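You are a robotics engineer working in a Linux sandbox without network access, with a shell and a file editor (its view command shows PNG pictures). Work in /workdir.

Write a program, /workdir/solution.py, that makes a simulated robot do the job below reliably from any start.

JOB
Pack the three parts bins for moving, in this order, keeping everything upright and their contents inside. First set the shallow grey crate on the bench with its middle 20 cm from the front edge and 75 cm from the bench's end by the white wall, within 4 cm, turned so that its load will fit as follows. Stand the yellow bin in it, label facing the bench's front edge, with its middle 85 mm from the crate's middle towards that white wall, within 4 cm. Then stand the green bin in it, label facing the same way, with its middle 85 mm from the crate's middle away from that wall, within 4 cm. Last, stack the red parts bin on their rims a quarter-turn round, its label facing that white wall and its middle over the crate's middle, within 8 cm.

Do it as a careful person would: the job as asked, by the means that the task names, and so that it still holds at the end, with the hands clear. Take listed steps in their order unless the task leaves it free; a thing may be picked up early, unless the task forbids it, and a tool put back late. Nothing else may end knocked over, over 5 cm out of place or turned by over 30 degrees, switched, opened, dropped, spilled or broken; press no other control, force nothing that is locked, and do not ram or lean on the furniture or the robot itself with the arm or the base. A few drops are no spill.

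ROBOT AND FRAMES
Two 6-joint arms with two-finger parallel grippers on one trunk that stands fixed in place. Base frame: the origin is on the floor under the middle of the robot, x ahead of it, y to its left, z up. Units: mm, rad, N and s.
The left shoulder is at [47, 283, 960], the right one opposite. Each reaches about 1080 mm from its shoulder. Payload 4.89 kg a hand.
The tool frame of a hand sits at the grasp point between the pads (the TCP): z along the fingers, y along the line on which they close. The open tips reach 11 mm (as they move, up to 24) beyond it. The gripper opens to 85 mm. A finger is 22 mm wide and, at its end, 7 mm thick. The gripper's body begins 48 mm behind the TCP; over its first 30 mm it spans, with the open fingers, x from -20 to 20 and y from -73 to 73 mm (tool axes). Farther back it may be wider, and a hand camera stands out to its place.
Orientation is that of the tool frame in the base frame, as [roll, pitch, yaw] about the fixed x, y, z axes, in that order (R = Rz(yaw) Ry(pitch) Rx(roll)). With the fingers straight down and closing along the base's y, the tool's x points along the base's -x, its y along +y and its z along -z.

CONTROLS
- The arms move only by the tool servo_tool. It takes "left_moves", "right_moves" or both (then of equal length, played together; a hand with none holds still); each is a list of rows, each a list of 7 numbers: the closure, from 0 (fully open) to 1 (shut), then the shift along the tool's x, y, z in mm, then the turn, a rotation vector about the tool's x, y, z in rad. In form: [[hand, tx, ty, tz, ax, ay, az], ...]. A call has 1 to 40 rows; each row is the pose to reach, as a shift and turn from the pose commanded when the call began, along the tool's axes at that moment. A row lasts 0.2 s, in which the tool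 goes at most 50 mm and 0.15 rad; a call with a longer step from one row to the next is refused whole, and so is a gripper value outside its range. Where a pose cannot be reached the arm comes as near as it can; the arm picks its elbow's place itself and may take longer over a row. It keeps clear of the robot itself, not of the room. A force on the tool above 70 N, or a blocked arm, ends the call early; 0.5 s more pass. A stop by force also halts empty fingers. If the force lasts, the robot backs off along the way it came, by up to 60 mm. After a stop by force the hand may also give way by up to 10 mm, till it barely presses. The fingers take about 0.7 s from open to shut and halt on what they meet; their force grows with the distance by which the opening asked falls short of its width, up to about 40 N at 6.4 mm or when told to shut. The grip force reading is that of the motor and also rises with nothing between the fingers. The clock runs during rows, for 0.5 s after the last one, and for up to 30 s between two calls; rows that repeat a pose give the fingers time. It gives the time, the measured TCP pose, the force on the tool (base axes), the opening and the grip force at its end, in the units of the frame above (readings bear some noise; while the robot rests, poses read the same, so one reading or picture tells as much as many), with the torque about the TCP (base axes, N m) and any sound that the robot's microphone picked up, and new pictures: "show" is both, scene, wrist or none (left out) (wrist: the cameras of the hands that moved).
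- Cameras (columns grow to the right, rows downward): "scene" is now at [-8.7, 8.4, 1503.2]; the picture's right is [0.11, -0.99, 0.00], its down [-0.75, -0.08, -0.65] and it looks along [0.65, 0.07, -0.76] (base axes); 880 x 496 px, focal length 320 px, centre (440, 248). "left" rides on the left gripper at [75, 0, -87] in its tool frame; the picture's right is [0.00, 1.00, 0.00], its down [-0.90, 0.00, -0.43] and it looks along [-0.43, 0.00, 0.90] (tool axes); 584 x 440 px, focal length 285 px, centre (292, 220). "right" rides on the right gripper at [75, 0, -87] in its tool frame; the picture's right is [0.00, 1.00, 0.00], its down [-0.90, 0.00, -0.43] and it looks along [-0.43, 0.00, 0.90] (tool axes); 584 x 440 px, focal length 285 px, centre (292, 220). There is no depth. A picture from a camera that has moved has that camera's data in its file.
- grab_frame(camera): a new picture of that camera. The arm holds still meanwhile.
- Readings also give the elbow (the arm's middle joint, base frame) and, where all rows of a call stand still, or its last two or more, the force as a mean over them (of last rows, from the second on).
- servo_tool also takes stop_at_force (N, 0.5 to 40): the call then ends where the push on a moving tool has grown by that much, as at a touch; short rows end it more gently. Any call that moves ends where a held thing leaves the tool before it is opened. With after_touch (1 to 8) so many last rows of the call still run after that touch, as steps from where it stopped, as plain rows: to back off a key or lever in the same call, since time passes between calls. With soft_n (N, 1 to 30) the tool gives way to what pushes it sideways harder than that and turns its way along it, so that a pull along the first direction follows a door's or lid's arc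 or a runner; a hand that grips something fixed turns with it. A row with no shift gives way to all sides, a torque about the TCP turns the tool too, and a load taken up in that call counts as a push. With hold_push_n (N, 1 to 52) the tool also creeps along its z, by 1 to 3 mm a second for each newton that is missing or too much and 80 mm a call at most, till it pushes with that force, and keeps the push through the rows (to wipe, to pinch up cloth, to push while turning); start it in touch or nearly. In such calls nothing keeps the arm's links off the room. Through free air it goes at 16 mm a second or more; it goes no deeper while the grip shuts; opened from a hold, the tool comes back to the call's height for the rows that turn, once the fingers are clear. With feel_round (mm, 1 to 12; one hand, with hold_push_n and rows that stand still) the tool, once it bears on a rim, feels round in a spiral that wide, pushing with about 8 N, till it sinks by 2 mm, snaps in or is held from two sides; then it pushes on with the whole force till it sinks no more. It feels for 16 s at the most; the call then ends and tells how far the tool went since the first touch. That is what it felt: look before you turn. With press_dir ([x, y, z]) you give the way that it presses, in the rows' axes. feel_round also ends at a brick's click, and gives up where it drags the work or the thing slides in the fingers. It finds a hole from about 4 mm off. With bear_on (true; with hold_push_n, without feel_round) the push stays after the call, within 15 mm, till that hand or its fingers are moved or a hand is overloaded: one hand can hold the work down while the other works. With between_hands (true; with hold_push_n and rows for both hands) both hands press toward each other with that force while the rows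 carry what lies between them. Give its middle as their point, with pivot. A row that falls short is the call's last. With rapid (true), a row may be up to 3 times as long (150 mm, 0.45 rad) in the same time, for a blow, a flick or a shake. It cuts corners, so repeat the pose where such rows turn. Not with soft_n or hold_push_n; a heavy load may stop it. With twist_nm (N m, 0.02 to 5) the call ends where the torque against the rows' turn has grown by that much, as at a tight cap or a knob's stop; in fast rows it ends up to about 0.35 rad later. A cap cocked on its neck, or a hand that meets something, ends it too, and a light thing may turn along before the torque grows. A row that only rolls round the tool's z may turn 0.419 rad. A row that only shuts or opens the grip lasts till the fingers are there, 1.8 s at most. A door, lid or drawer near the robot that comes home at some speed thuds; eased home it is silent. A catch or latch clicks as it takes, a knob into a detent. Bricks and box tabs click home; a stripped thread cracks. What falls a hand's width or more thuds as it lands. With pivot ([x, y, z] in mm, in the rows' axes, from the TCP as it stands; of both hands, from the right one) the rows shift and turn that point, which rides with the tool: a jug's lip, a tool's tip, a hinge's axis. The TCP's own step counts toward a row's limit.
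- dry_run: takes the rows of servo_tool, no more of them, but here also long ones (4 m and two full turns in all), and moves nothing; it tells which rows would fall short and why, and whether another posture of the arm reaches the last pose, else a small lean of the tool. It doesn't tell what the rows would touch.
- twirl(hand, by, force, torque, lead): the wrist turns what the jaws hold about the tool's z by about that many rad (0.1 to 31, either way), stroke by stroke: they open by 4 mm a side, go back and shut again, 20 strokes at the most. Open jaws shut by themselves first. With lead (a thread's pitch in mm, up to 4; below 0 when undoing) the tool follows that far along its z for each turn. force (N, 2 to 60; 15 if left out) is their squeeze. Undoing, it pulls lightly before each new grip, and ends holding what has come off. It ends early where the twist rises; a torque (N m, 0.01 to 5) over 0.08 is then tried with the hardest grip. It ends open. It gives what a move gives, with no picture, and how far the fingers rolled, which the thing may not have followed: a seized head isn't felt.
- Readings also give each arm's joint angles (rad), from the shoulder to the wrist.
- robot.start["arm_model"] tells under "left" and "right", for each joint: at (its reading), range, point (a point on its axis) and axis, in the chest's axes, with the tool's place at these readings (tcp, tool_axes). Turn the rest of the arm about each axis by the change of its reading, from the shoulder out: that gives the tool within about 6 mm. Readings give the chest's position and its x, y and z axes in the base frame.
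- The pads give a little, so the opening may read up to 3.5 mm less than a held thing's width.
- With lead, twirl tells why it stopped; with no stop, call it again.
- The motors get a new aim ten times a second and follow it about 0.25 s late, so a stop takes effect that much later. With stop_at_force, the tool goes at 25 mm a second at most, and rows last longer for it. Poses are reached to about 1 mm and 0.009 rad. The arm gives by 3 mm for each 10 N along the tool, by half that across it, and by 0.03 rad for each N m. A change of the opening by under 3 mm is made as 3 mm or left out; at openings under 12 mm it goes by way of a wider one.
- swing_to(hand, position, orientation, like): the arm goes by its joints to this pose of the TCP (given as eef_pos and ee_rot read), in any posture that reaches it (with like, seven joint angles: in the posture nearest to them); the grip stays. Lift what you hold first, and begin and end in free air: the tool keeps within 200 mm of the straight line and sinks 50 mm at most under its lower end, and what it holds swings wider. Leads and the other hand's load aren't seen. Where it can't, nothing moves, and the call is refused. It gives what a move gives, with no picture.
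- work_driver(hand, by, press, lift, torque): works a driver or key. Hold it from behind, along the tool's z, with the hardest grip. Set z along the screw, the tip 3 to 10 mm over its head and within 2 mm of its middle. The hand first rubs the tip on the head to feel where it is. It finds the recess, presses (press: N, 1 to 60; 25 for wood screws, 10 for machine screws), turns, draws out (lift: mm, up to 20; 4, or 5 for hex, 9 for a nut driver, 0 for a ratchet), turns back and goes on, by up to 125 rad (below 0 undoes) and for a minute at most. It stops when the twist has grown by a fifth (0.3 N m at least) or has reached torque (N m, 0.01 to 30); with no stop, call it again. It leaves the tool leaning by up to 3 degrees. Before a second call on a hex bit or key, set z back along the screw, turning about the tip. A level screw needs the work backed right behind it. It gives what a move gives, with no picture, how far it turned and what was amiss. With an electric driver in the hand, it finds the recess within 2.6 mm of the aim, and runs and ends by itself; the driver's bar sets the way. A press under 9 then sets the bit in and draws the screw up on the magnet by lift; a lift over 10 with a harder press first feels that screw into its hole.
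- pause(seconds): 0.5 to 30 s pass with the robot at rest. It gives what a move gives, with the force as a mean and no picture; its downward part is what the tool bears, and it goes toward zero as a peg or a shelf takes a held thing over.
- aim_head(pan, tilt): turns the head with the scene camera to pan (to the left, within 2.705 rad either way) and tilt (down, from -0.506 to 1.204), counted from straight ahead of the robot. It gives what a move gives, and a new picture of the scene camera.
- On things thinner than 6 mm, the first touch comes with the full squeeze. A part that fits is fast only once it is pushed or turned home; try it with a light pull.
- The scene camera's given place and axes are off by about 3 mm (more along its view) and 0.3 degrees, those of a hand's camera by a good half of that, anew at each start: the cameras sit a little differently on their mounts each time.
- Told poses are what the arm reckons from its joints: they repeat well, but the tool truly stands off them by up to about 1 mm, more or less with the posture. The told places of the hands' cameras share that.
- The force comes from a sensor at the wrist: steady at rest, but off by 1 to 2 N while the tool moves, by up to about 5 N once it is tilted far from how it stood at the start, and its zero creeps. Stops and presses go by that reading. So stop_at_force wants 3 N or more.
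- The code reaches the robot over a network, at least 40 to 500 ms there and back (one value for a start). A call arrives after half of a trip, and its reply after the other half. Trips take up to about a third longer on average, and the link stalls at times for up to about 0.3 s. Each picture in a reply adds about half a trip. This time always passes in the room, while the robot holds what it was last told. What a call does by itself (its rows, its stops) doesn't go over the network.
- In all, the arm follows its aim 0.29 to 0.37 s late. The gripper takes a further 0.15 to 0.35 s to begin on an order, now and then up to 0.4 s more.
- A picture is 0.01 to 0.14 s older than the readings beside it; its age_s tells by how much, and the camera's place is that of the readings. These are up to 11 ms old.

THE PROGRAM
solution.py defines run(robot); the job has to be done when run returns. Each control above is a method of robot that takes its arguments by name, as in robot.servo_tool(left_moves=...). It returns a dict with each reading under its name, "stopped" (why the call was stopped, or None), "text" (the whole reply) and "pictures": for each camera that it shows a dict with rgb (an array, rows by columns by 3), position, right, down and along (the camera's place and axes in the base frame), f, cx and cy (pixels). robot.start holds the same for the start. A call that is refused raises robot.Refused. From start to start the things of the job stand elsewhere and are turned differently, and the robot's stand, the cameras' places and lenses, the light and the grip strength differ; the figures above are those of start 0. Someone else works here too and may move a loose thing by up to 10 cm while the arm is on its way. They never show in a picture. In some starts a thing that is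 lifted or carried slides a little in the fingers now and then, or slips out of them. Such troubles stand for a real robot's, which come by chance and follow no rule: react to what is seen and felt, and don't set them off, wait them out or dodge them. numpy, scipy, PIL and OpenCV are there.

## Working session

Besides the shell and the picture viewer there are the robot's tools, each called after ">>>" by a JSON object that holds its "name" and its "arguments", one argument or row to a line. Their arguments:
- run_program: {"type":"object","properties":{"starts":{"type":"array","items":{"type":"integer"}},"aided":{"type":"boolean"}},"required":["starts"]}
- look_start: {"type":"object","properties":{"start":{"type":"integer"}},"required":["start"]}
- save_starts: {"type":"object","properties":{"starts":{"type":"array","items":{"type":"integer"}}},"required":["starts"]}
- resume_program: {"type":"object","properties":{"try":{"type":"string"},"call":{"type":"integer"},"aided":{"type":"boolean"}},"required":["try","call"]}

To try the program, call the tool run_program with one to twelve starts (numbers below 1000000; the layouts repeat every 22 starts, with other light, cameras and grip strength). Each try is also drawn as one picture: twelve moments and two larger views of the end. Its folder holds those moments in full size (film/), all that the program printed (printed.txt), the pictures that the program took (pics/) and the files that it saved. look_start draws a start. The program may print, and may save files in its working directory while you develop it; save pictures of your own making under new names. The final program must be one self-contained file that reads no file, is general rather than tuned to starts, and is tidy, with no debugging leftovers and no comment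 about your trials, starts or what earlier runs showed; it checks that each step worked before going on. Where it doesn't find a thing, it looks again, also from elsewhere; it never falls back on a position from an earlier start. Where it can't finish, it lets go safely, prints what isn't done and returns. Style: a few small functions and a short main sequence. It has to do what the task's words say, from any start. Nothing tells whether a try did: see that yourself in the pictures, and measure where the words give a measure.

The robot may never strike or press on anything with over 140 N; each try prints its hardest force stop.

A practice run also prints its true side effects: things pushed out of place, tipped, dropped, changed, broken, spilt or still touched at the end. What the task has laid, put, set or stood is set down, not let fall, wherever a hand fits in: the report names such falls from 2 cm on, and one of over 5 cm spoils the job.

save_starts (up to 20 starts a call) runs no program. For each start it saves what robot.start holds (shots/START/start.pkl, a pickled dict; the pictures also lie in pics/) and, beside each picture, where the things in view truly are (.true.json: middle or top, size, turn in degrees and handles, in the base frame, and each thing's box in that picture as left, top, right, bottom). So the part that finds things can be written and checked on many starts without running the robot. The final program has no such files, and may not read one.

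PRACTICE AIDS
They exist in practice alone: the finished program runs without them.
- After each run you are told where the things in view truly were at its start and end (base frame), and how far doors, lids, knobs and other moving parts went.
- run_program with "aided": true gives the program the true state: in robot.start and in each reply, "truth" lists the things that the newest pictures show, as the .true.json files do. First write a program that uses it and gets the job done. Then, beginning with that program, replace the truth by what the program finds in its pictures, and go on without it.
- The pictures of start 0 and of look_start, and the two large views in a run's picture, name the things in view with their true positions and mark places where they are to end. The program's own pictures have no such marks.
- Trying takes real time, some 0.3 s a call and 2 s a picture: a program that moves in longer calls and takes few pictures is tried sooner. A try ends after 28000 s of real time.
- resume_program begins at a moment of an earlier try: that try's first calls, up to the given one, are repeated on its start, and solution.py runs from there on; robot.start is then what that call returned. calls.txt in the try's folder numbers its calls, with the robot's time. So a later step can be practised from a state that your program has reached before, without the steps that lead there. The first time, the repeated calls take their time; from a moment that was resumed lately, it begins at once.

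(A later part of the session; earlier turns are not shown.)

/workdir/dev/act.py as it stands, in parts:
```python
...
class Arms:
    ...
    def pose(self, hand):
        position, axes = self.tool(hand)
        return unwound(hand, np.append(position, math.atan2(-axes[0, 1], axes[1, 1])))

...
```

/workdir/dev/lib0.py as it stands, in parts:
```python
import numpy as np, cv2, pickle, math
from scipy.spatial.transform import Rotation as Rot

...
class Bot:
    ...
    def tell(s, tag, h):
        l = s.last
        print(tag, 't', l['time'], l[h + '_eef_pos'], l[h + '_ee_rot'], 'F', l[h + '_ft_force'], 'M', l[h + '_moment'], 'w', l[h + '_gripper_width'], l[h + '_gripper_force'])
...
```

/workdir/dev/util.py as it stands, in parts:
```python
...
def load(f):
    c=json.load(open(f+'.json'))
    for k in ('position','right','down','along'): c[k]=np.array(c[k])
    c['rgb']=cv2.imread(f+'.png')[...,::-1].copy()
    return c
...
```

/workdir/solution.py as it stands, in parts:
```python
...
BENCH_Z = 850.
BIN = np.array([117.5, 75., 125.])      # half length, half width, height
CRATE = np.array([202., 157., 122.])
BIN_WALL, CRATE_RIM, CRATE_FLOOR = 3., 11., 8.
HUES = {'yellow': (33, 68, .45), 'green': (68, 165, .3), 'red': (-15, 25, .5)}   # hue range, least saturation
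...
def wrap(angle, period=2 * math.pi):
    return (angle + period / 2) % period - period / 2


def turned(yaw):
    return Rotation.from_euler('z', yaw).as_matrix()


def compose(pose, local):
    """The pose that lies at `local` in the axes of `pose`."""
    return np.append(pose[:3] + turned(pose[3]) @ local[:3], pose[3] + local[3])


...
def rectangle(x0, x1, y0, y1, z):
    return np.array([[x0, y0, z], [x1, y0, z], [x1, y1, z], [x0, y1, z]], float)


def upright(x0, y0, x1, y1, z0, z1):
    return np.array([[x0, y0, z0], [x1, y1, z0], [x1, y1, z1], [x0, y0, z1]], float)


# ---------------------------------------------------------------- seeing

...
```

```bash
cd /workdir/dev; python3 - <<'EOF'
s=open('see.py').read()
head=s[:s.index('# ---------------------------------------------------------------- seeing')]
head=head.replace("from scipy.spatial","from scipy.ndimage import map_coordinates\nfrom scipy.spatial").replace("CRATE_FLOOR = 3., 11., 8.","CRATE_FLOOR = 3., 11., 5.")
new='''def placed(poses, points):
    """Points given in a thing's own axes, in the base frame, for one pose or many."""
    poses = np.asarray(poses)[..., None, :]
    cos, sin = np.cos(poses[..., 3]), np.sin(poses[..., 3])
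    x, y, z = points.T
    return poses[..., :3] + np.stack([cos * x - sin * y, sin * x + cos * y, 0 * cos + z], -1)


def lattice(*axes):
    return np.stack(np.meshgrid(*axes, indexing='ij'), -1).reshape(-1, len(axes)).astype(float)


def outline(size, spacing, inset=0.):
    """Points along the four sides of a thing's top, short of its corners, and the way out at each."""
    a, b, h = size
    sides = [(lattice(np.arange(20 - a, a - 19, spacing), [side * (b - inset)], [h]), [0, side, 0]) for side in (-1, 1)]
    sides += [(lattice([side * (a - inset)], np.arange(20 - b, b - 19, spacing), [h]), [side, 0, 0]) for side in (-1, 1)]
    return np.vstack([points for points, _ in sides]), np.vstack([[out] * len(points) for points, out in sides])


# ---------------------------------------------------------------- seeing

def project(view, points):
    rays = points - view['position']
    scale = view['f'] / np.maximum(rays @ view['along'], 1.)
    return np.stack([view['cx'] - .5 + scale * (rays @ view['right']),
                     view['cy'] - .5 + scale * (rays @ view['down'])], -1)


def sample(view, image, points):
    return map_coordinates(image, np.moveaxis(project(view, points), -1, 0)[::-1], order=1, cval=np.nan)


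def hidden(view):
    """Where a hand camera's picture is taken up by its own fingers."""
    mask = np.zeros(view['rgb'].shape[:2], np.uint8)
    if view['opening'] is not None:
        gap = .0043 * view['opening'] - .03
        finger = np.array([[gap, .07], [gap + .13, .07], [gap + .25, .3], [gap + .45, .3], [1.3, .5], [1.3, 1],
                           [0, 1], [0, .65], [gap, .65]])
        for side in (-1, 1):
            cv2.fillPoly(mask, [np.int32(finger * [side, 1] * view['f'] + [view['cx'], view['cy']])], 1)
    return mask > 0


def colour_masks(view):
    hue, saturation, value = cv2.split(cv2.cvtColor(
        cv2.GaussianBlur(view['rgb'], (0, 0), .7).astype(np.float32) / 255, cv2.COLOR_RGB2HSV))
    hue = wrap(hue, 360)
    return {colour: (hue > low) & (hue < high) & (saturation > least) & (value > .1)
            for colour, (low, high, least) in HUES.items()}


def brightness(views, channel, without=()):
    """Each view with the log of one of its channels; NaN on the fingers and on the given colours."""
    sights = []
    for view in views:
        light, masks = np.log(cv2.GaussianBlur(view['rgb'][..., channel] + 15., (0, 0), .8)), colour_masks(view)
        light[sum((masks[colour] for colour in without), hidden(view)) > 0] = np.nan
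        sights.append((view, light))
    return sights


def step(sights, poses, points, across):
    """How much brighter it grows across a line of points: 1 for a clear edge all along it, in one view."""
    total = 0
    for view, light in sights:
        before, after = (sample(view, light, placed(poses, points + side * across)) for side in (-1, 1))
        total += np.nan_to_num(np.tanh((after - before) / .35)).mean(-1)
    return total


def climb(score, start, steps, rounds):
    """Pattern search for the greatest score; gives that score and its place."""
    best, top, steps = np.array(start, float), score(start), np.diag(steps)[np.flatnonzero(steps)]
    for _ in range(rounds):
        while True:
            value, trial = max(((score(best + step), best + step) for step in (*steps, *-steps)), key=lambda t: t[0])
            if value <= top:
                break
            best, top = trial, value
        steps = steps / 2
    return top, best


def find_bench(views):
    """The dark top's edge against the red floor, then its end against the wall."""
    edges = lattice(np.arange(300, 800, 2), [0], [BENCH_Z], np.radians(np.arange(-8, 8.1, .25)))
    line = lattice([0], np.arange(-800, 800, 20), [0])
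    edge_scores = step(brightness(views, 0, ['yellow']), edges, line, np.array([-4, 0, 0]))
    edge = edges[edge_scores.argmax()]
    ends = np.array([compose(edge, np.array([0, y, 0, 0])) for y in range(-1100, -400, 2)])
    grey = brightness(views, 2, HUES)
    end_scores = sum(share * step(grey, ends, lattice(np.arange(5, length, 5), [0], [0]), np.array([0, -4, 0]))
                     for length, share in ((60, .25), (500, .75)))
    return (edge_scores.max(), end_scores.max(), end_scores[np.abs(ends[:, 1] - ends[end_scores.argmax(), 1]) > 20].max()), ends[end_scores.argmax()]


def find_crate(views):
    """The crate's rim, as a band that is brighter than what lies to either side."""
    sights = brightness(views, 2)
    rough, rough_out = outline(CRATE, 45, -4)
    (outer, out), (inner, _) = outline(CRATE, 8), outline(CRATE, 8, CRATE_RIM)
    places = lattice(np.arange(450, 900, 18), np.arange(-400, 600, 18), [BENCH_Z], [0])
    guesses = []
    for yaw in np.radians(np.arange(0, 180, 6)):
        scores = step(sights, places + [0, 0, 0, yaw], rough, -12 * rough_out)
        guesses += [(scores[k], places[k] + [0, 0, 0, yaw]) for k in np.argsort(scores)[-4:]]

    def score(pose, width=3):
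        return step(sights, pose, outer, -width * out) + .5 * step(sights, pose, inner, width * out)

    near = [climb(lambda pose: step(sights, pose, outer, -7 * out), guess, [8, 8, 0, .04], 2)[1]
            for _, guess in sorted(guesses, key=lambda t: -t[0])[:8]]
    return max((climb(score, pose, [4, 4, 0, .016], 4) for pose in near), key=lambda t: t[0])


def bin_evidence(view, colour, bench):
    """Positive on the bin's colour, negative elsewhere, and nought where a pixel can't tell."""
    masks = colour_masks(view)
    evidence = np.where(masks[colour], 1, np.where(sum(masks.values()), -.3, -1)).astype(np.float32)
    rows, cols = np.indices(evidence.shape)[..., None] + .5
    rays = view['along'] * view['f'] + (cols - view['cx']) * view['right'] + (rows - view['cy']) * view['down']
    on_top = view['position'] + rays * (BENCH_Z - view['position'][2]) / np.minimum(rays[..., 2:], -1)
    maybe_floor = masks['red'] & ((on_top - bench[:3]) @ turned(bench[3])[:, 0] < 8)
    evidence[hidden(view) | maybe_floor & (colour == 'red')] = 0
    return evidence


def bin_agreement(pose, sights):
    """The sum of the evidence under a bin drawn at this pose: its walls, less the label where that shows."""
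    a, b, h = BIN - [1, 1, 0]
    faces = [rectangle(-a, a, -b, b, 0), upright(-a, -b, -a, b, 0, h), upright(a, -b, a, b, 0, 65)]
    faces += [upright(*ends, 0, h) for y in (-b, b) for ends in ((-a, y, a, y), (a, y, a, .82 * y))]
    corners = placed(pose, np.vstack(faces + [upright(a, -54, a, 54, 32, 56)]))
    total = 0.
    for view, evidence in sights:
        *walls, label = np.int32(np.clip(project(view, corners), -2e4, 2e4).reshape(-1, 4, 2) * 16)
        drawing = np.zeros_like(evidence)
        for wall in walls:
            cv2.fillConvexPoly(drawing, wall, 1, shift=4)
        if (view['position'] - pose[:3]) @ [math.cos(pose[3]), math.sin(pose[3]), 0] > a:
            cv2.fillConvexPoly(drawing, label, -1, shift=4)
        total += float(np.vdot(drawing, evidence))
    return total


def find_bin(views, colour, bench):
    sights = [(view, bin_evidence(view, colour, bench)) for view in views]
    places = lattice(np.arange(400, 1000, 20), np.arange(-1000, 1100, 20), [BENCH_Z], [0])
    core = placed(places, lattice(*[np.arange(-75, 76, 25)] * 2, [80]))
    middle = places[sum(np.nan_to_num(sample(*sight, core)).sum(-1) for sight in sights).argmax()]
    rough = [climb(lambda pose: bin_agreement(pose, sights), middle + [0, 0, 0, yaw], [24, 24, 0, .24], 3)
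             for yaw in np.radians(np.arange(0, 360, 45))]
    return [climb(lambda pose: bin_agreement(pose, sights), pose, [4, 4, 0, .04], 4) for _, pose in sorted(rough, key=lambda t: -t[0])[:4]]
'''
open('see.py','w').write(head+new)
EOF
cat > t_see.py <<'EOF'
import sys,time,glob,pickle
from see import *
np.set_printoptions(precision=1,suppress=True,linewidth=200)
def err(p,q,per=2*np.pi): return '[%.0f %.0f %.1f]'%(p[0]-q[0],p[1]-q[1],np.degrees(wrap(p[3]-q[3],per)))
what=sys.argv[1]
for f in sorted(glob.glob('../runs/00[56]*/data.pkl')):
    D=pickle.load(open(f,'rb'));t=D['truth'];t0=time.time(); out=f.split('start')[1][:2]
    if 'b' in what:
        for V in (D['park'][1:],D['look']):
            sc,b=find_bench(V); out+=f' bench {err(b,t["bench"])} '+'/'.join('%.2f'%x for x in sc)
    if 'c' in what:
        for V in (D['park'],D['park'][:1],D['look'][:1]):
            sc,c=find_crate(V); out+=f' crate {err(c,t["crate"],np.pi)} {sc:.2f}'
    if 'n' in what or 'p' in what:
      for n in HUES:
        r=find_bin(D[n][:1] if 'n' in what else D['park'],n,t['bench']); sc,p=max(r,key=lambda t:t[0]); s2=max([x for x,q in r if abs(wrap(q[3]-p[3]))>.5]+[0])
        out+=f' {n} {err(p,t[n])} {sc:.0f}/{sc-s2:.0f}'
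    print(out,f'{time.time()-t0:.1f}s',flush=True)
EOF
export OMP_NUM_THREADS=1; python3 t_see.py bc > a.txt & python3 t_see.py n > b.txt; wait; cat a.txt b.txt
```

```text
44 bench [-6 4 0.0] 1.09/0.62/0.10 bench [-5 2 -0.3] 0.50/0.38/0.19 crate [-1 0 -0.0] 2.07 crate [1 0 0.0] 1.01 crate [-2 0 0.5] 1.04 1.9s
45 bench [-4 2 0.0] 1.07/0.35/0.08 bench [0 2 0.0] 0.53/0.43/0.29 crate [2 2 0.2] 1.79 crate [2 2 0.2] 0.94 crate [-3 2 -0.1] 1.01 1.8s
46 bench [-9 0 -0.3] 1.23/0.40/0.12 bench [-2 -2 0.0] 0.52/0.46/0.17 crate [2 -0 -0.2] 1.38 crate [9 -4 0.2] 0.95 crate [0 2 0.0] 0.97 1.8s
47 bench [-2 6 0.0] 1.17/0.57/0.08 bench [2 2 0.0] 0.56/0.35/0.17 crate [-2 1 0.1] 1.93 crate [-3 2 0.3] 0.97 crate [4 -0 0.2] 1.02 1.9s
48 bench [-4 0 0.0] 0.87/0.20/0.07 bench [-18 2 -2.0] 0.42/0.33/0.29 crate [-0 -1 -0.1] 2.08 crate [0 -3 -0.1] 1.04 crate [0 2 0.3] 1.04 1.8s
49 bench [-4 0 0.0] 1.18/0.18/0.12 bench [0 34 0.0] 0.44/0.18/0.15 crate [-0 -2 -0.1] 2.11 crate [-2 -2 0.0] 1.06 crate [0 -2 0.1] 1.01 1.8s
50 bench [1 0 0.3] 0.81/0.39/0.15 bench [-15 2 -1.7] 0.38/0.25/0.21 crate [-2 -2 -0.1] 2.08 crate [-5 -4 0.0] 1.07 crate [0 -2 0.0] 1.06 1.8s
51 bench [-2 -2 0.0] 0.89/0.36/0.18 bench [-2 -4 0.0] 0.45/0.34/0.19 crate [2 0 0.0] 1.99 crate [4 2 -0.2] 0.98 crate [0 -2 -0.2] 1.05 1.8s
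52 bench [3 4 0.3] 0.88/0.53/0.10 bench [1 2 0.3] 0.41/0.35/0.22 crate [-2 0 -0.2] 1.98 crate [-6 -1 -0.1] 1.12 crate [0 -2 -0.3] 1.10 1.8s
53 bench [-5 4 -0.3] 1.06/0.59/0.13 bench [-5 2 -0.5] 0.56/0.47/0.30 crate [2 -0 0.1] 1.32 crate [6 -1 0.2] 0.74 crate [4 1 0.0] 0.95 1.7s
54 bench [-4 4 0.0] 1.10/0.28/0.08 bench [-1 2 0.3] 0.47/0.38/0.21 crate [-4 0 0.0] 1.83 crate [-8 -2 0.1] 1.13 crate [0 2 0.0] 1.02 1.8s
55 bench [-9 -4 -0.3] 0.99/0.39/0.11 bench [-24 -1 -2.3] 0.40/0.24/0.23 crate [-2 0 0.3] 1.57 crate [1 6 -0.0] 0.97 crate [-0 -2 0.0] 1.14 1.8s
56 bench [-9 2 -0.3] 1.09/0.30/0.08 bench [-2 346 0.0] 0.41/0.31/0.22 crate [-0 0 -0.1] 1.93 crate [0 -1 -0.3] 0.97 crate [0 4 0.5] 1.07 1.7s
57 bench [-6 4 0.0] 1.00/0.37/0.09 bench [0 0 0.0] 0.42/0.37/0.19 crate [0 2 0.0] 2.24 crate [0 4 -0.0] 1.08 crate [-2 1 0.2] 1.03 1.8s
58 bench [-4 -2 0.0] 0.96/0.68/0.17 bench [0 -2 0.0] 0.49/0.37/0.26 crate [1 -2 -0.3] 2.17 crate [2 -3 0.0] 1.04 crate [2 -4 -0.2] 1.09 1.7s
59 bench [-0 286 0.5] 0.99/0.15/0.12 bench [4 -4 0.5] 0.47/0.22/0.18 crate [-0 -2 0.2] 2.07 crate [1 -3 -0.1] 1.01 crate [-2 1 0.4] 1.02 1.8s
60 bench [-2 -2 0.0] 0.80/0.30/0.15 bench [-1 246 -1.2] 0.44/0.35/0.32 crate [0 -0 -0.1] 2.14 crate [-2 1 -0.0] 0.96 crate [3 0 -0.0] 1.02 1.8s
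61 bench [-4 6 0.0] 1.09/0.29/0.13 bench [1 2 0.3] 0.42/0.43/0.18 crate [-2 0 0.3] 1.30 crate [-2 11 0.0] 0.98 crate [-3 -1 0.3] 1.01 2.0s
62 bench [-1 2 0.3] 1.10/0.25/0.14 bench [1 0 0.3] 0.53/0.39/0.16 crate [-2 0 0.1] 1.65 crate [7 1 0.0] 0.94 crate [-4 -2 0.2] 1.00 1.9s
63 bench [1 -2 0.3] 1.12/0.57/0.16 bench [0 -2 0.0] 0.43/0.37/0.20 crate [-2 -2 -0.1] 2.03 crate [-2 -4 -0.2] 1.09 crate [0 0 -0.5] 0.99 1.8s
64 bench [-6 -2 0.0] 1.19/0.29/0.07 bench [-2 310 -0.3] 0.45/0.29/0.23 crate [0 2 0.1] 1.85 crate [4 4 0.1] 1.02 crate [1 0 0.5] 1.08 1.9s
65 bench [-2 286 0.3] 0.98/0.15/0.14 bench [-11 42 -1.5] 0.42/0.20/0.17 crate [0 -6 -0.4] 1.31 crate [4 -8 0.1] 1.03 crate [-3 0 0.5] 1.10 1.8s
44 yellow [1 -0 0.0] 19829/19829 green [-0 0 -0.1] 13350/13350 red [0 1 -0.4] 16101/890 0.4s
45 yellow [2 -0 -0.4] 16185/1070 green [-4 2 0.2] 18581/18581 red [3 0 -0.5] 15419/15419 0.3s
46 yellow [0 -4 0.0] 20225/20225 green [0 4 0.6] 17756/17756 red [0 -2 -0.3] 18496/573 0.4s
47 yellow [2 0 0.3] 19009/717 green [4 -1 0.2] 16870/16870 red [3 3 -0.1] 12907/12907 0.4s
48 yellow [2 -2 -0.0] 19014/19014 green [2 1 -0.4] 15101/697 red [2 -2 0.3] 11591/11591 0.3s
49 yellow [0 -2 -0.1] 20575/1072 green [4 -2 -0.2] 16379/16379 red [1 -1 -0.1] 16389/16389 0.3s
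50 yellow [3 -1 0.2] 18887/18887 green [2 -0 0.1] 14978/792 red [2 -1 1.4] 14587/14587 0.3s
51 yellow [2 -4 0.3] 17992/17992 green [4 1 0.2] 12421/12421 red [-0 -3 -0.8] 16363/392 0.3s
52 yellow [4 2 0.3] 19443/1064 green [2 -0 -0.8] 12505/12505 red [4 3 -0.4] 16232/16232 0.3s
53 yellow [-2 -1 0.0] 21250/1113 green [3 0 1.0] 18501/536 red [0 -0 -0.0] 18114/971 0.3s
54 yellow [0 -0 -0.1] 20135/20135 green [2 1 -0.1] 18118/18118 red [0 2 0.3] 14334/14334 0.3s
55 yellow [-2 -3 -0.3] 18977/1071 green [2 -2 0.5] 12944/422 red [-3 -2 -0.6] 12433/663 0.3s
56 yellow [-2 -2 -0.3] 20044/20044 green [2 2 0.2] 18072/18072 red [-2 -0 -0.8] 15805/506 0.3s
57 yellow [-2 0 -0.4] 20950/20950 green [3 2 -0.0] 12984/12984 red [1 1 0.9] 17230/17230 0.4s
58 yellow [-2 -0 0.3] 20194/1236 green [3 -1 0.1] 18040/18040 red [1 0 0.7] 9630/326 0.3s
59 yellow [8 -3 0.3] 14082/14082 green [0 0 0.6] 17581/17581 red [6 -0 -0.7] 9653/658 0.3s
60 yellow [-2 -2 0.8] 20428/20428 green [3 1 -0.5] 12306/1164 red [-1 -2 -0.4] 20526/1148 0.3s
61 yellow [6 1 -0.3] 16433/16433 green [-2 -2 -0.1] 18020/18020 red [5 -4 0.3] 11263/993 0.3s
62 yellow [1 -0 -0.3] 21341/1032 green [1 -2 0.3] 15502/15502 red [1 0 0.2] 18583/673 0.3s
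63 yellow [1 -2 0.3] 19457/1140 green [1 0 0.1] 16606/16606 red [1 -2 -0.8] 15118/371 0.4s
64 yellow [0 -4 -0.3] 19532/19532 green [1 -2 0.6] 17372/17372 red [-1 -2 0.6] 13157/13157 0.3s
65 yellow [4 -4 0.0] 13234/13234 green [-0 0 -0.0] 16732/673 red [0 -4 0.4] 8936/712 0.4s
```

```bash
cd /workdir/dev && ls -la . ../runs | head -80 && cat see.py
```

```text
.:
total 72
drwxr-xr-x 2 agent agent 4096 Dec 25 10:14 .
drwxr-xr-x 8 agent agent 4096 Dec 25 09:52 ..
-rw-r--r-- 1 agent agent 3084 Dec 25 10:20 a.txt
-rw-r--r-- 1 agent agent 8922 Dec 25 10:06 act.py
-rw-r--r-- 1 agent agent 2041 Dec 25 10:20 b.txt
-rw-r--r-- 1 agent agent 2315 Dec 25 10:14 collect.py
-rw-r--r-- 1 agent agent 1766 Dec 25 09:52 exp1.py
-rw-r--r-- 1 agent agent 1676 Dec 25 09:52 lib0.py
-rw-r--r-- 1 agent agent 4347 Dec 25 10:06 main1.py
-rw-r--r-- 1 agent agent 9476 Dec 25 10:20 see.py
-rw-r--r-- 1 agent agent 1089 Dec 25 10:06 t_plan.py
-rw-r--r-- 1 agent agent 1021 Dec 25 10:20 t_see.py
-rw-r--r-- 1 agent agent 1744 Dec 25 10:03 util.py

../runs:
total 112
drwxr-xr-x 28 agent agent 4096 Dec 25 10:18 .
drwxr-xr-x  8 agent agent 4096 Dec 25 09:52 ..
drwxr-xr-x  4 agent agent 4096 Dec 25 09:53 003_start0
drwxr-xr-x  4 agent agent 4096 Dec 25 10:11 004_start0
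drwxr-xr-x  4 agent agent 4096 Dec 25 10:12 004_start1
drwxr-xr-x  4 agent agent 4096 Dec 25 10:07 004_start2
drwxr-xr-x  4 agent agent 4096 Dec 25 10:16 005_start44
drwxr-xr-x  4 agent agent 4096 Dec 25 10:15 005_start45
drwxr-xr-x  4 agent agent 4096 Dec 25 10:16 005_start46
drwxr-xr-x  4 agent agent 4096 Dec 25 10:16 005_start47
drwxr-xr-x  4 agent agent 4096 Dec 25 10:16 005_start48
drwxr-xr-x  4 agent agent 4096 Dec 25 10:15 005_start49
drwxr-xr-x  4 agent agent 4096 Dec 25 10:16 005_start50
drwxr-xr-x  4 agent agent 4096 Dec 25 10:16 005_start51
drwxr-xr-x  4 agent agent 4096 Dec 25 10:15 005_start52
drwxr-xr-x  4 agent agent 4096 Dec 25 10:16 005_start53
drwxr-xr-x  4 agent agent 4096 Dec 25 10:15 005_start54
drwxr-xr-x  4 agent agent 4096 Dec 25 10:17 006_start55
drwxr-xr-x  4 agent agent 4096 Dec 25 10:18 006_start56
drwxr-xr-x  4 agent agent 4096 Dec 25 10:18 006_start57
drwxr-xr-x  4 agent agent 4096 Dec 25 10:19 006_start58
drwxr-xr-x  4 agent agent 4096 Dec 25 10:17 006_start59
drwxr-xr-x  4 agent agent 4096 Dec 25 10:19 006_start60
drwxr-xr-x  4 agent agent 4096 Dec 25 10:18 006_start61
drwxr-xr-x  4 agent agent 4096 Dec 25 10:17 006_start62
drwxr-xr-x  4 agent agent 4096 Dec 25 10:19 006_start63
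drwxr-xr-x  4 agent agent 4096 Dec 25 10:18 006_start64
drwxr-xr-x  4 agent agent 4096 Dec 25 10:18 006_start65
"""Pack three parts bins into a shallow crate.

Lengths are in mm and angles in rad, in the base frame.  A pose is the array
[x, y, z, yaw]: the middle of a thing's underside and the way its long axis
points (a bin's label end).  The bench's pose is its front corner by the white
wall, with yaw pointing away from the front edge.
"""
import itertools
import math

import cv2
import numpy as np
from scipy.ndimage import map_coordinates
from scipy.spatial.transform import Rotation

BENCH_Z = 850.
BIN = np.array([117.5, 75., 125.])      # half length, half width, height
CRATE = np.array([202., 157., 122.])
BIN_WALL, CRATE_RIM, CRATE_FLOOR = 3., 11., 5.
HUES = {'yellow': (33, 68, .45), 'green': (68, 165, .3), 'red': (-15, 25, .5)}   # hue range, least saturation


# ---------------------------------------------------------------- geometry

def wrap(angle, period=2 * math.pi):
    return (angle + period / 2) % period - period / 2


def turned(yaw):
    return Rotation.from_euler('z', yaw).as_matrix()


def compose(pose, local):
    """The pose that lies at `local` in the axes of `pose`."""
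    return np.append(pose[:3] + turned(pose[3]) @ local[:3], pose[3] + local[3])


def relative(pose, other):
    """`other` in the axes of `pose`."""
    return np.append((other[:3] - pose[:3]) @ turned(pose[3]), wrap(other[3] - pose[3]))


def rectangle(x0, x1, y0, y1, z):
    return np.array([[x0, y0, z], [x1, y0, z], [x1, y1, z], [x0, y1, z]], float)


def upright(x0, y0, x1, y1, z0, z1):
    return np.array([[x0, y0, z0], [x1, y1, z0], [x1, y1, z1], [x0, y0, z1]], float)


def placed(poses, points):
    """Points given in a thing's own axes, in the base frame, for one pose or many."""
    poses = np.asarray(poses)[..., None, :]
    cos, sin = np.cos(poses[..., 3]), np.sin(poses[..., 3])
    x, y, z = points.T
    return poses[..., :3] + np.stack([cos * x - sin * y, sin * x + cos * y, 0 * cos + z], -1)


def lattice(*axes):
    return np.stack(np.meshgrid(*axes, indexing='ij'), -1).reshape(-1, len(axes)).astype(float)


def outline(size, spacing, inset=0.):
    """Points along the four sides of a thing's top, short of its corners, and the way out at each."""
    a, b, h = size
    sides = [(lattice(np.arange(20 - a, a - 19, spacing), [side * (b - inset)], [h]), [0, side, 0]) for side in (-1, 1)]
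    sides += [(lattice([side * (a - inset)], np.arange(20 - b, b - 19, spacing), [h]), [side, 0, 0]) for side in (-1, 1)]
    return np.vstack([points for points, _ in sides]), np.vstack([[out] * len(points) for points, out in sides])


# ---------------------------------------------------------------- seeing

def project(view, points):
    rays = points - view['position']
    scale = view['f'] / np.maximum(rays @ view['along'], 1.)
    return np.stack([view['cx'] - .5 + scale * (rays @ view['right']),
                     view['cy'] - .5 + scale * (rays @ view['down'])], -1)


def sample(view, image, points):
    return map_coordinates(image, np.moveaxis(project(view, points), -1, 0)[::-1], order=1, cval=np.nan)


def hidden(view):
    """Where a hand camera's picture is taken up by its own fingers."""
    mask = np.zeros(view['rgb'].shape[:2], np.uint8)
    if view['opening'] is not None:
        gap = .0043 * view['opening'] - .03
        finger = np.array([[gap, .07], [gap + .13, .07], [gap + .25, .3], [gap + .45, .3], [1.3, .5], [1.3, 1],
                           [0, 1], [0, .65], [gap, .65]])
        for side in (-1, 1):
            cv2.fillPoly(mask, [np.int32(finger * [side, 1] * view['f'] + [view['cx'], view['cy']])], 1)
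    return mask > 0


def colour_masks(view):
    hue, saturation, value = cv2.split(cv2.cvtColor(
        cv2.GaussianBlur(view['rgb'], (0, 0), .7).astype(np.float32) / 255, cv2.COLOR_RGB2HSV))
    hue = wrap(hue, 360)
    return {colour: (hue > low) & (hue < high) & (saturation > least) & (value > .1)
            for colour, (low, high, least) in HUES.items()}


def brightness(views, channel, without=()):
    """Each view with the log of one of its channels; NaN on the fingers and on the given colours."""
    sights = []
    for view in views:
        light, masks = np.log(cv2.GaussianBlur(view['rgb'][..., channel] + 15., (0, 0), .8)), colour_masks(view)
        light[sum((masks[colour] for colour in without), hidden(view)) > 0] = np.nan
        sights.append((view, light))
    return sights


def step(sights, poses, points, across):
    """How much brighter it grows across a line of points: 1 for a clear edge all along it, in one view."""
    total = 0
    for view, light in sights:
        before, after = (sample(view, light, placed(poses, points + side * across)) for side in (-1, 1))
        total += np.nan_to_num(np.tanh((after - before) / .35)).mean(-1)
    return total


def climb(score, start, steps, rounds):
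    """Pattern search for the greatest score; gives that score and its place."""
    best, top, steps = np.array(start, float), score(start), np.diag(steps)[np.flatnonzero(steps)]
    for _ in range(rounds):
        while True:
            value, trial = max(((score(best + step), best + step) for step in (*steps, *-steps)), key=lambda t: t[0])
            if value <= top:
                break
            best, top = trial, value
        steps = steps / 2
    return top, best


def find_bench(views):
    """The dark top's edge against the red floor, then its end against the wall."""
    edges = lattice(np.arange(300, 800, 2), [0], [BENCH_Z], np.radians(np.arange(-8, 8.1, .25)))
    line = lattice([0], np.arange(-800, 800, 20), [0])
    edge_scores = step(brightness(views, 0, ['yellow']), edges, line, np.array([-4, 0, 0]))
    edge = edges[edge_scores.argmax()]
    ends = np.array([compose(edge, np.array([0, y, 0, 0])) for y in range(-1100, -400, 2)])
    grey = brightness(views, 2, HUES)
    end_scores = sum(share * step(grey, ends, lattice(np.arange(5, length, 5), [0], [0]), np.array([0, -4, 0]))
                     for length, share in ((60, .25), (500, .75)))
    return (edge_scores.max(), end_scores.max(), end_scores[np.abs(ends[:, 1] - ends[end_scores.argmax(), 1]) > 20].max()), ends[end_scores.argmax()]


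def find_crate(views):
    """The crate's rim, as a band that is brighter than what lies to either side."""
    sights = brightness(views, 2)
    rough, rough_out = outline(CRATE, 45, -4)
    (outer, out), (inner, _) = outline(CRATE, 8), outline(CRATE, 8, CRATE_RIM)
    places = lattice(np.arange(450, 900, 18), np.arange(-400, 600, 18), [BENCH_Z], [0])
    guesses = []
    for yaw in np.radians(np.arange(0, 180, 6)):
        scores = step(sights, places + [0, 0, 0, yaw], rough, -12 * rough_out)
        guesses += [(scores[k], places[k] + [0, 0, 0, yaw]) for k in np.argsort(scores)[-4:]]

    def score(pose, width=3):
        return step(sights, pose, outer, -width * out) + .5 * step(sights, pose, inner, width * out)

    near = [climb(lambda pose: step(sights, pose, outer, -7 * out), guess, [8, 8, 0, .04], 2)[1]
            for _, guess in sorted(guesses, key=lambda t: -t[0])[:8]]
    return max((climb(score, pose, [4, 4, 0, .016], 4) for pose in near), key=lambda t: t[0])


def bin_evidence(view, colour, bench):
    """Positive on the bin's colour, negative elsewhere, and nought where a pixel can't tell."""
    masks = colour_masks(view)
    evidence = np.where(masks[colour], 1, np.where(sum(masks.values()), -.3, -1)).astype(np.float32)
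    rows, cols = np.indices(evidence.shape)[..., None] + .5
    rays = view['along'] * view['f'] + (cols - view['cx']) * view['right'] + (rows - view['cy']) * view['down']
    on_top = view['position'] + rays * (BENCH_Z - view['position'][2]) / np.minimum(rays[..., 2:], -1)
    maybe_floor = masks['red'] & ((on_top - bench[:3]) @ turned(bench[3])[:, 0] < 8)
    evidence[hidden(view) | maybe_floor & (colour == 'red')] = 0
    return evidence


def bin_agreement(pose, sights):
    """The sum of the evidence under a bin drawn at this pose: its walls, less the label where that shows."""
    a, b, h = BIN - [1, 1, 0]
    faces = [rectangle(-a, a, -b, b, 0), upright(-a, -b, -a, b, 0, h), upright(a, -b, a, b, 0, 65)]
    faces += [upright(*ends, 0, h) for y in (-b, b) for ends in ((-a, y, a, y), (a, y, a, .82 * y))]
    corners = placed(pose, np.vstack(faces + [upright(a, -54, a, 54, 32, 56)]))
    total = 0.
    for view, evidence in sights:
        *walls, label = np.int32(np.clip(project(view, corners), -2e4, 2e4).reshape(-1, 4, 2) * 16)
        drawing = np.zeros_like(evidence)
        for wall in walls:
            cv2.fillConvexPoly(drawing, wall, 1, shift=4)
        if (view['position'] - pose[:3]) @ [math.cos(pose[3]), math.sin(pose[3]), 0] > a:
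            cv2.fillConvexPoly(drawing, label, -1, shift=4)
        total += float(np.vdot(drawing, evidence))
    return total


def find_bin(views, colour, bench):
    sights = [(view, bin_evidence(view, colour, bench)) for view in views]
    places = lattice(np.arange(400, 1000, 20), np.arange(-1000, 1100, 20), [BENCH_Z], [0])
    core = placed(places, lattice(*[np.arange(-75, 76, 25)] * 2, [80]))
    middle = places[sum(np.nan_to_num(sample(*sight, core)).sum(-1) for sight in sights).argmax()]
    rough = [climb(lambda pose: bin_agreement(pose, sights), middle + [0, 0, 0, yaw], [24, 24, 0, .24], 3)
             for yaw in np.radians(np.arange(0, 360, 45))]
    return [climb(lambda pose: bin_agreement(pose, sights), pose, [4, 4, 0, .04], 4) for _, pose in sorted(rough, key=lambda t: -t[0])[:4]]
```

```bash
cd /workdir/dev && cat act.py && cat main1.py
```

```text
# ---------------------------------------------------------------- the arms

SHOULDERS = {'left': np.array([60., 420., 960.]), 'right': np.array([60., -420., 960.])}
WRIST_RANGE = 2.95
DEPTH = 15.


class Failed(Exception):
    pass


def heading(hand, pose):
    """The direction of the arm's plane when its fingers point down at this pose."""
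    x, y = pose[:2] - SHOULDERS[hand][:2]
    offset = math.asin(min(1, 134 / math.hypot(x, y)))
    return math.atan2(y, x) + (offset if hand == 'left' else -offset)


def spare_reach(hand, pose):
    """How far the arm is from being stretched out at this pose."""
    x, y, z = pose[:3] - SHOULDERS[hand]
    return 817 - math.hypot(math.sqrt(max(0, x * x + y * y - 134 ** 2)) - 100, z + 242)


def unwound(hand, pose):
    """The same pose, with the yaw counted so that the wrist is nearest to the middle of its range."""
    ahead = heading(hand, pose)
    return np.append(pose[:3], ahead + wrap(pose[3] - ahead))


def between(corners, step=35., turn=.12):
    """Evenly spaced poses along straight legs."""
    path = [corners[0]]
    for a, b in zip(corners, corners[1:]):
        count = math.ceil(max(np.linalg.norm((b - a)[:3]) / step, abs(b[3] - a[3]) / turn, 1e-6))
        path += [a + (b - a) * k / count for k in range(1, count + 1)]


def raised(pose, height):
    return np.array([pose[0], pose[1], height, pose[3]])


class Arms:
    def __init__(self, robot):
        self.robot, self.reading = robot, robot.start
        self.closure = {'left': 0., 'right': 0.}

    def tool(self, hand):
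        return (np.array(self.reading[hand + '_eef_pos']),
                Rotation.from_euler('xyz', self.reading[hand + '_ee_rot']).as_matrix())

    def pose(self, hand):
        position, axes = self.tool(hand)
        return unwound(hand, np.append(position, math.atan2(-axes[0, 1], axes[1, 1])))

    def row(self, hand, pose):
        position, axes = self.tool(hand)
        turn = Rotation.from_matrix(axes.T @ turned(pose[3]) @ np.diag([-1., 1., -1.]))
        return [self.closure[hand], *((pose[:3] - position) @ axes).tolist(), *turn.as_rotvec().tolist()]

    def follow(self, paths, **options):
        """Takes the hands through their poses together; tells why it stopped early, if it did."""
        count = max(map(len, paths.values()))
        for first in range(0, count, 20):
            rows = {hand + '_moves': [self.row(hand, path[min(k, len(path) - 1)])
                                      for k in range(first, min(first + 20, count))] for hand, path in paths.items()}
            self.reading = self.robot.servo_tool(**rows, **options)
            LOG(self, 'move', list(paths))
            if self.reading['stopped']:
                return self.reading['stopped']
        return None

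    def go(self, goals, step=40., **options):
        return self.follow({hand: between([self.pose(hand), unwound(hand, goal)], step, .13)[1:]
                            for hand, goal in goals.items()}, **options)

    def travel(self, goals, floor):
        """Moves empty hands to their goals by way of a safe height."""
        paths = {}
        for hand, goal in goals.items():
            here, goal = self.pose(hand), unwound(hand, goal)
            paths[hand] = between([here, raised(here, max(here[2], floor)), raised(goal, max(goal[2], floor)), goal],
                                  42, .13)[1:]
        stopped = self.follow(paths)
        if stopped:
            raise Failed(stopped)

    def jaws(self, hands, opening):
        for hand in hands:
            self.closure[hand] = 1 - opening / 85
        self.reading = self.robot.servo_tool(**{hand + '_moves': [[self.closure[hand]] + [0] * 6] for hand in hands})
        LOG(self, 'jaws', hands)

    def views(self, *cameras):
        out = []
        for camera in cameras:
            r = self.robot.grab_frame(camera=camera)
            TRUTH(self, r)
            out.append(dict(r['pictures'][camera], opening=self.reading.get(camera + '_gripper_width')))
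        return out


# ---------------------------------------------------------------- planning

def distance(pose, size, points):
    """How far points lie outside a thing's outline in plan; negative inside."""
    beyond = np.abs((points[..., :2] - pose[:2]) @ turned(pose[3])[:2, :2]) - size[:2]
    return np.linalg.norm(np.maximum(beyond, 0), axis=-1) + np.minimum(beyond.max(-1), 0)


def size_of(name):
    return CRATE if name == 'crate' else BIN


def finger_room(tool, others):
    """The gap between the middle line of the fingers and the nearest wall of another thing."""
    line = np.array([compose(tool, np.array([x, 0, 0, 0])) for x in (-14, 0, 14)])
    gaps = [np.abs(distance(pose, size_of(name) - 5.5, line)).min() - 5.5 if name == 'crate'
            else distance(pose, BIN, line).min()
            for name, pose in others.items() if pose[2] + size_of(name)[2] > tool[2] - 30]
    return min(gaps, default=100.)


def tool_path(hand, path, grip):
    tools = np.array([compose(pose, grip) for pose in path])
    tools[:, 3] += unwound(hand, tools[0])[3] - tools[0, 3]
    return tools


def grip_cost(hand, path, grip, others):
    """How awkward it is to take a thing along this path by this grip; infinite where it can't be done."""
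    tools = tool_path(hand, path, grip)
    reach = min(spare_reach(hand, tool) for tool in tools)
    twist = max(abs(tool[3] - heading(hand, tool)) for tool in tools)
    room = min(finger_room(tools[0], others), finger_room(tools[-1], others))
    if reach < 4 or twist > WRIST_RANGE or room < 14:
        return math.inf
    return max(0, 45 - reach) + 3 * max(0, 35 - room) + 3 * twist


def outline(pose, size):
    a, b, _ = size
    ring = between([np.array([x, y, 0, 0]) for x, y in ((a, b), (-a, b), (-a, -b), (a, -b), (a, b))], 20)
    return pose[:3] + ring[:, :3] @ turned(pose[3]).T


def crate_path(crate, goal, bench, bins):
    best = None
    for across in np.linspace(0, 1, 7):
        via = compose(bench, np.array([130, relative(bench, goal + across * (crate - goal))[1], 35, 0]))
        turning = [np.append(via[:3], pose[3]) for pose in (crate, goal)] if abs(goal[3] - crate[3]) > .2 else []
        path = between([crate, raised(crate, via[2]), *turning, raised(goal, via[2]), goal], 25, .08)
        room = np.sort([min(distance(pose, CRATE, outline(b, BIN)).min() for b in bins.values()) for pose in path])
        value = np.minimum(room, 40).mean() + room[0]
        if best is None or value > best[0]:
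            best = value, room[0], path
    return best[1:]


def plan_crate(crate, goal, bench, bins):
    a, b, h = CRATE - [CRATE_RIM / 2, CRATE_RIM / 2, DEPTH]
    spots = [(x, side * b, h, 0) for x in range(-150, 151, 30) for side in (-1, 1)]
    spots += [(side * a, y, h, math.pi / 2) for y in range(-105, 106, 30) for side in (-1, 1)]
    grips = [np.array(spot) + [0, 0, 0, flip] for spot in spots for flip in (0, math.pi)]
    plans = []
    turn = wrap(goal[3] - crate[3], math.pi)
    for turn in [turn] + [turn - math.copysign(math.pi, turn)] * int(abs(turn) > 1):
        room, path = crate_path(crate, np.append(goal[:3], crate[3] + turn), bench, bins)
        usable = {hand: [(cost, grip, tool_path(hand, path, grip)) for grip in grips
                         if (cost := grip_cost(hand, path, grip, bins)) < math.inf] for hand in SHOULDERS}
        for (cost_l, left, tools_l), (cost_r, right, tools_r) in itertools.product(usable['left'], usable['right']):
            span = np.linalg.norm((left - right)[:2])
            if span > 290 and (tools_l - tools_r)[:, 1].min() > 100:
                off_middle = abs(left[0] * right[1] - left[1] * right[0]) / span
                plans.append((cost_l + cost_r + off_middle + 10 * max(0, 10 - room), path, {'left': left, 'right': right}))
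    if not plans:
        raise Failed('no two grips on the crate are within reach')
    return min(plans, key=lambda plan: plan[0])


def bin_path(start, goal, height):
    via = start + (goal - start) * [.6, .6, 0, 1]
    return between([start, raised(start, height), raised(via, height), raised(goal, height), goal], 25, .09)


def plan_bin(hands, start, goal, others):
    height = max([pose[2] + size_of(name)[2] for name, pose in others.items()]) + 22
    plans = []
    for hand, along, side, flip in itertools.product(hands, (-5, -30, 20), (-1, 1), (0, math.pi)):
        grip = np.array([along, side * (BIN[1] - BIN_WALL / 2), BIN[2] - DEPTH, flip])
        turn = unwound(hand, compose(goal, grip))[3] - unwound(hand, compose(start, grip))[3]
        path = bin_path(start, np.append(goal[:3], start[3] + turn), height)
        plans.append((grip_cost(hand, path, grip, others) + 8 * abs(turn) + abs(along + 5), path, {hand: grip}))
    best = min(plans, key=lambda plan: plan[0])
    if best[0] == math.inf:
        raise Failed('no grip on the bin is within reach')
    return best


# ---------------------------------------------------------------- dev
np.set_printoptions(precision=1, suppress=True, linewidth=200)
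SEEN = []
def LOG(arms, tag, hands):
    l = arms.reading
    print(f"  {l['time']:.1f} {tag}", *[f"{h[0]} {np.array(l[h+'_eef_pos'])} {np.degrees(arms.pose(h)[3]):.0f} F{l[h+'_ft_force']} M{l[h+'_moment']} w{l[h+'_gripper_width']}/{l[h+'_gripper_force']}" for h in hands], l['stopped'] or '')
def TRUTH(arms, r):
    t = [(x['name'][:5], *x['centre'], x['yaw'], x['tilt']) for x in r.get('truth', []) if x['name'] in ('parts bin', 'shallow crate')]
    new = [x for x in t if x not in SEEN]
    SEEN.extend(new)
    if new: print('    TRUE', arms.reading['time'], new)
def show(name, p): print('  SEEN', name, p[:3], round(np.degrees(wrap(p[3] + np.pi / 2)), 1))

PARK = {'left': np.array([380., 280, 1330, 0]), 'right': np.array([380., -280, 1330, 0])}

def over(hand, pose):
    p = np.array([pose[0], pose[1], 1250, 0])
    while spare_reach(hand, p) < 15:
        p[:3] += .02 * (SHOULDERS[hand] - p[:3])
    return p

def carry(arms, name, path, grips, opening):
    hands = list(grips)
    tools = {h: tool_path(h, path, g) for h, g in grips.items()}
    arms.travel({h: t[0] + [0, 0, 60, 0] for h, t in tools.items()}, 1050)
    arms.jaws(hands, opening)
    arms.views('scene', *hands)
    arms.go({h: t[0] for h, t in tools.items()}, 20, stop_at_force=10)
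    arms.jaws(hands, 0)
    arms.views('scene', *hands)
    top = np.flatnonzero(path[:, 2] > path[:, 2].max() - 1e-3)
    for a, b in ((1, top[0] + 1), (top[0] + 1, top[-1] + 1)):
        stop = arms.follow({h: t[a:b] for h, t in tools.items()})
        arms.reading = arms.robot.pause(seconds=.5); LOG(arms, 'pause', hands)
        arms.views('scene', *hands)
        if stop: raise Failed(stop)
    arms.go({h: t[-1] - [0, 0, 8, 0] for h, t in tools.items()}, 10, stop_at_force=9)
    arms.jaws(hands, 15 if name != 'crate' else 26)
    arms.go({h: arms.pose(h) + [0, 0, 45, 0] for h in hands}, 15)
    arms.views('scene', *hands)

def job(arms):
    robot = arms.robot
    arms.travel(PARK, 1100)
    robot.aim_head(pan=0, tilt=.75)
    views = arms.views('scene', 'left', 'right')
    bench = find_bench(views[:1])[1]; show('bench', bench)
    things = {'crate': find_crate(views)[1], **{c: find_bin(views, c, bench)[1] for c in HUES}}
    for n, p in things.items(): show(n, p)
    arms.travel({'left': over('left', things['crate'] - [90, 0, 0, 0]), 'right': over('right', compose(bench, np.array([110, 250, 0, 0])))}, 1100)
    views = arms.views('left', 'right')
    bench = find_bench(views)[1]; show('bench', bench)
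    things['crate'] = find_crate(views[:1])[1]; show('crate', things['crate'])
    goal = compose(bench, np.array([200, 750, 0, math.pi / 2]))
    cost, path, grips = plan_crate(things['crate'], goal, bench, {c: things[c] for c in HUES})
    print('PLAN crate', cost, grips, np.degrees(path[-1, 3] - path[0, 3]))
    carry(arms, 'crate', path, grips, 32)
    arms.jaws(['left', 'right'], 85)
    arms.travel({'left': over('left', goal - [90, -40, 0, 0]), 'right': PARK['right']}, 1100)
    crate = find_crate(arms.views('left', 'scene'))[1]
    crate[3] = bench[3] + wrap(crate[3] - bench[3] - math.pi / 2, math.pi) + math.pi / 2
    things['crate'] = crate; show('crate', crate)
    frame = crate - [0, 0, 0, math.pi / 2]
    for colour, hand, local in (('yellow', 'right', [-8, -85, 8, math.pi]), ('green', 'left', [-8, 85, 8, math.pi]), ('red', 'right', [38, 0, 133, -math.pi / 2])):
        other = 'left' if hand == 'right' else 'right'
        arms.travel({hand: over(hand, things[colour]), other: PARK[other]}, 1050)
        things[colour] = find_bin(arms.views(hand, 'scene'), colour, bench)[1]; show(colour, things[colour])
        goal = compose(frame, np.array(local))
        cost, path, grips = plan_bin([hand], things[colour], goal, {n: p for n, p in things.items() if n != colour})
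        print('PLAN', colour, cost, grips, np.degrees(path[-1, 3] - path[0, 3]))
        carry(arms, colour, path, grips, 24)
        things[colour] = goal
        if colour != 'red':
            arms.go({hand: arms.pose(hand) + [0, 0, 30, 0]}); arms.jaws([hand], 85)
    arms.travel(PARK, 1100)
    arms.views('scene')

def run(robot):
    try:
        job(Arms(robot))
    except Failed as e:
        print('FAILED', e)
```

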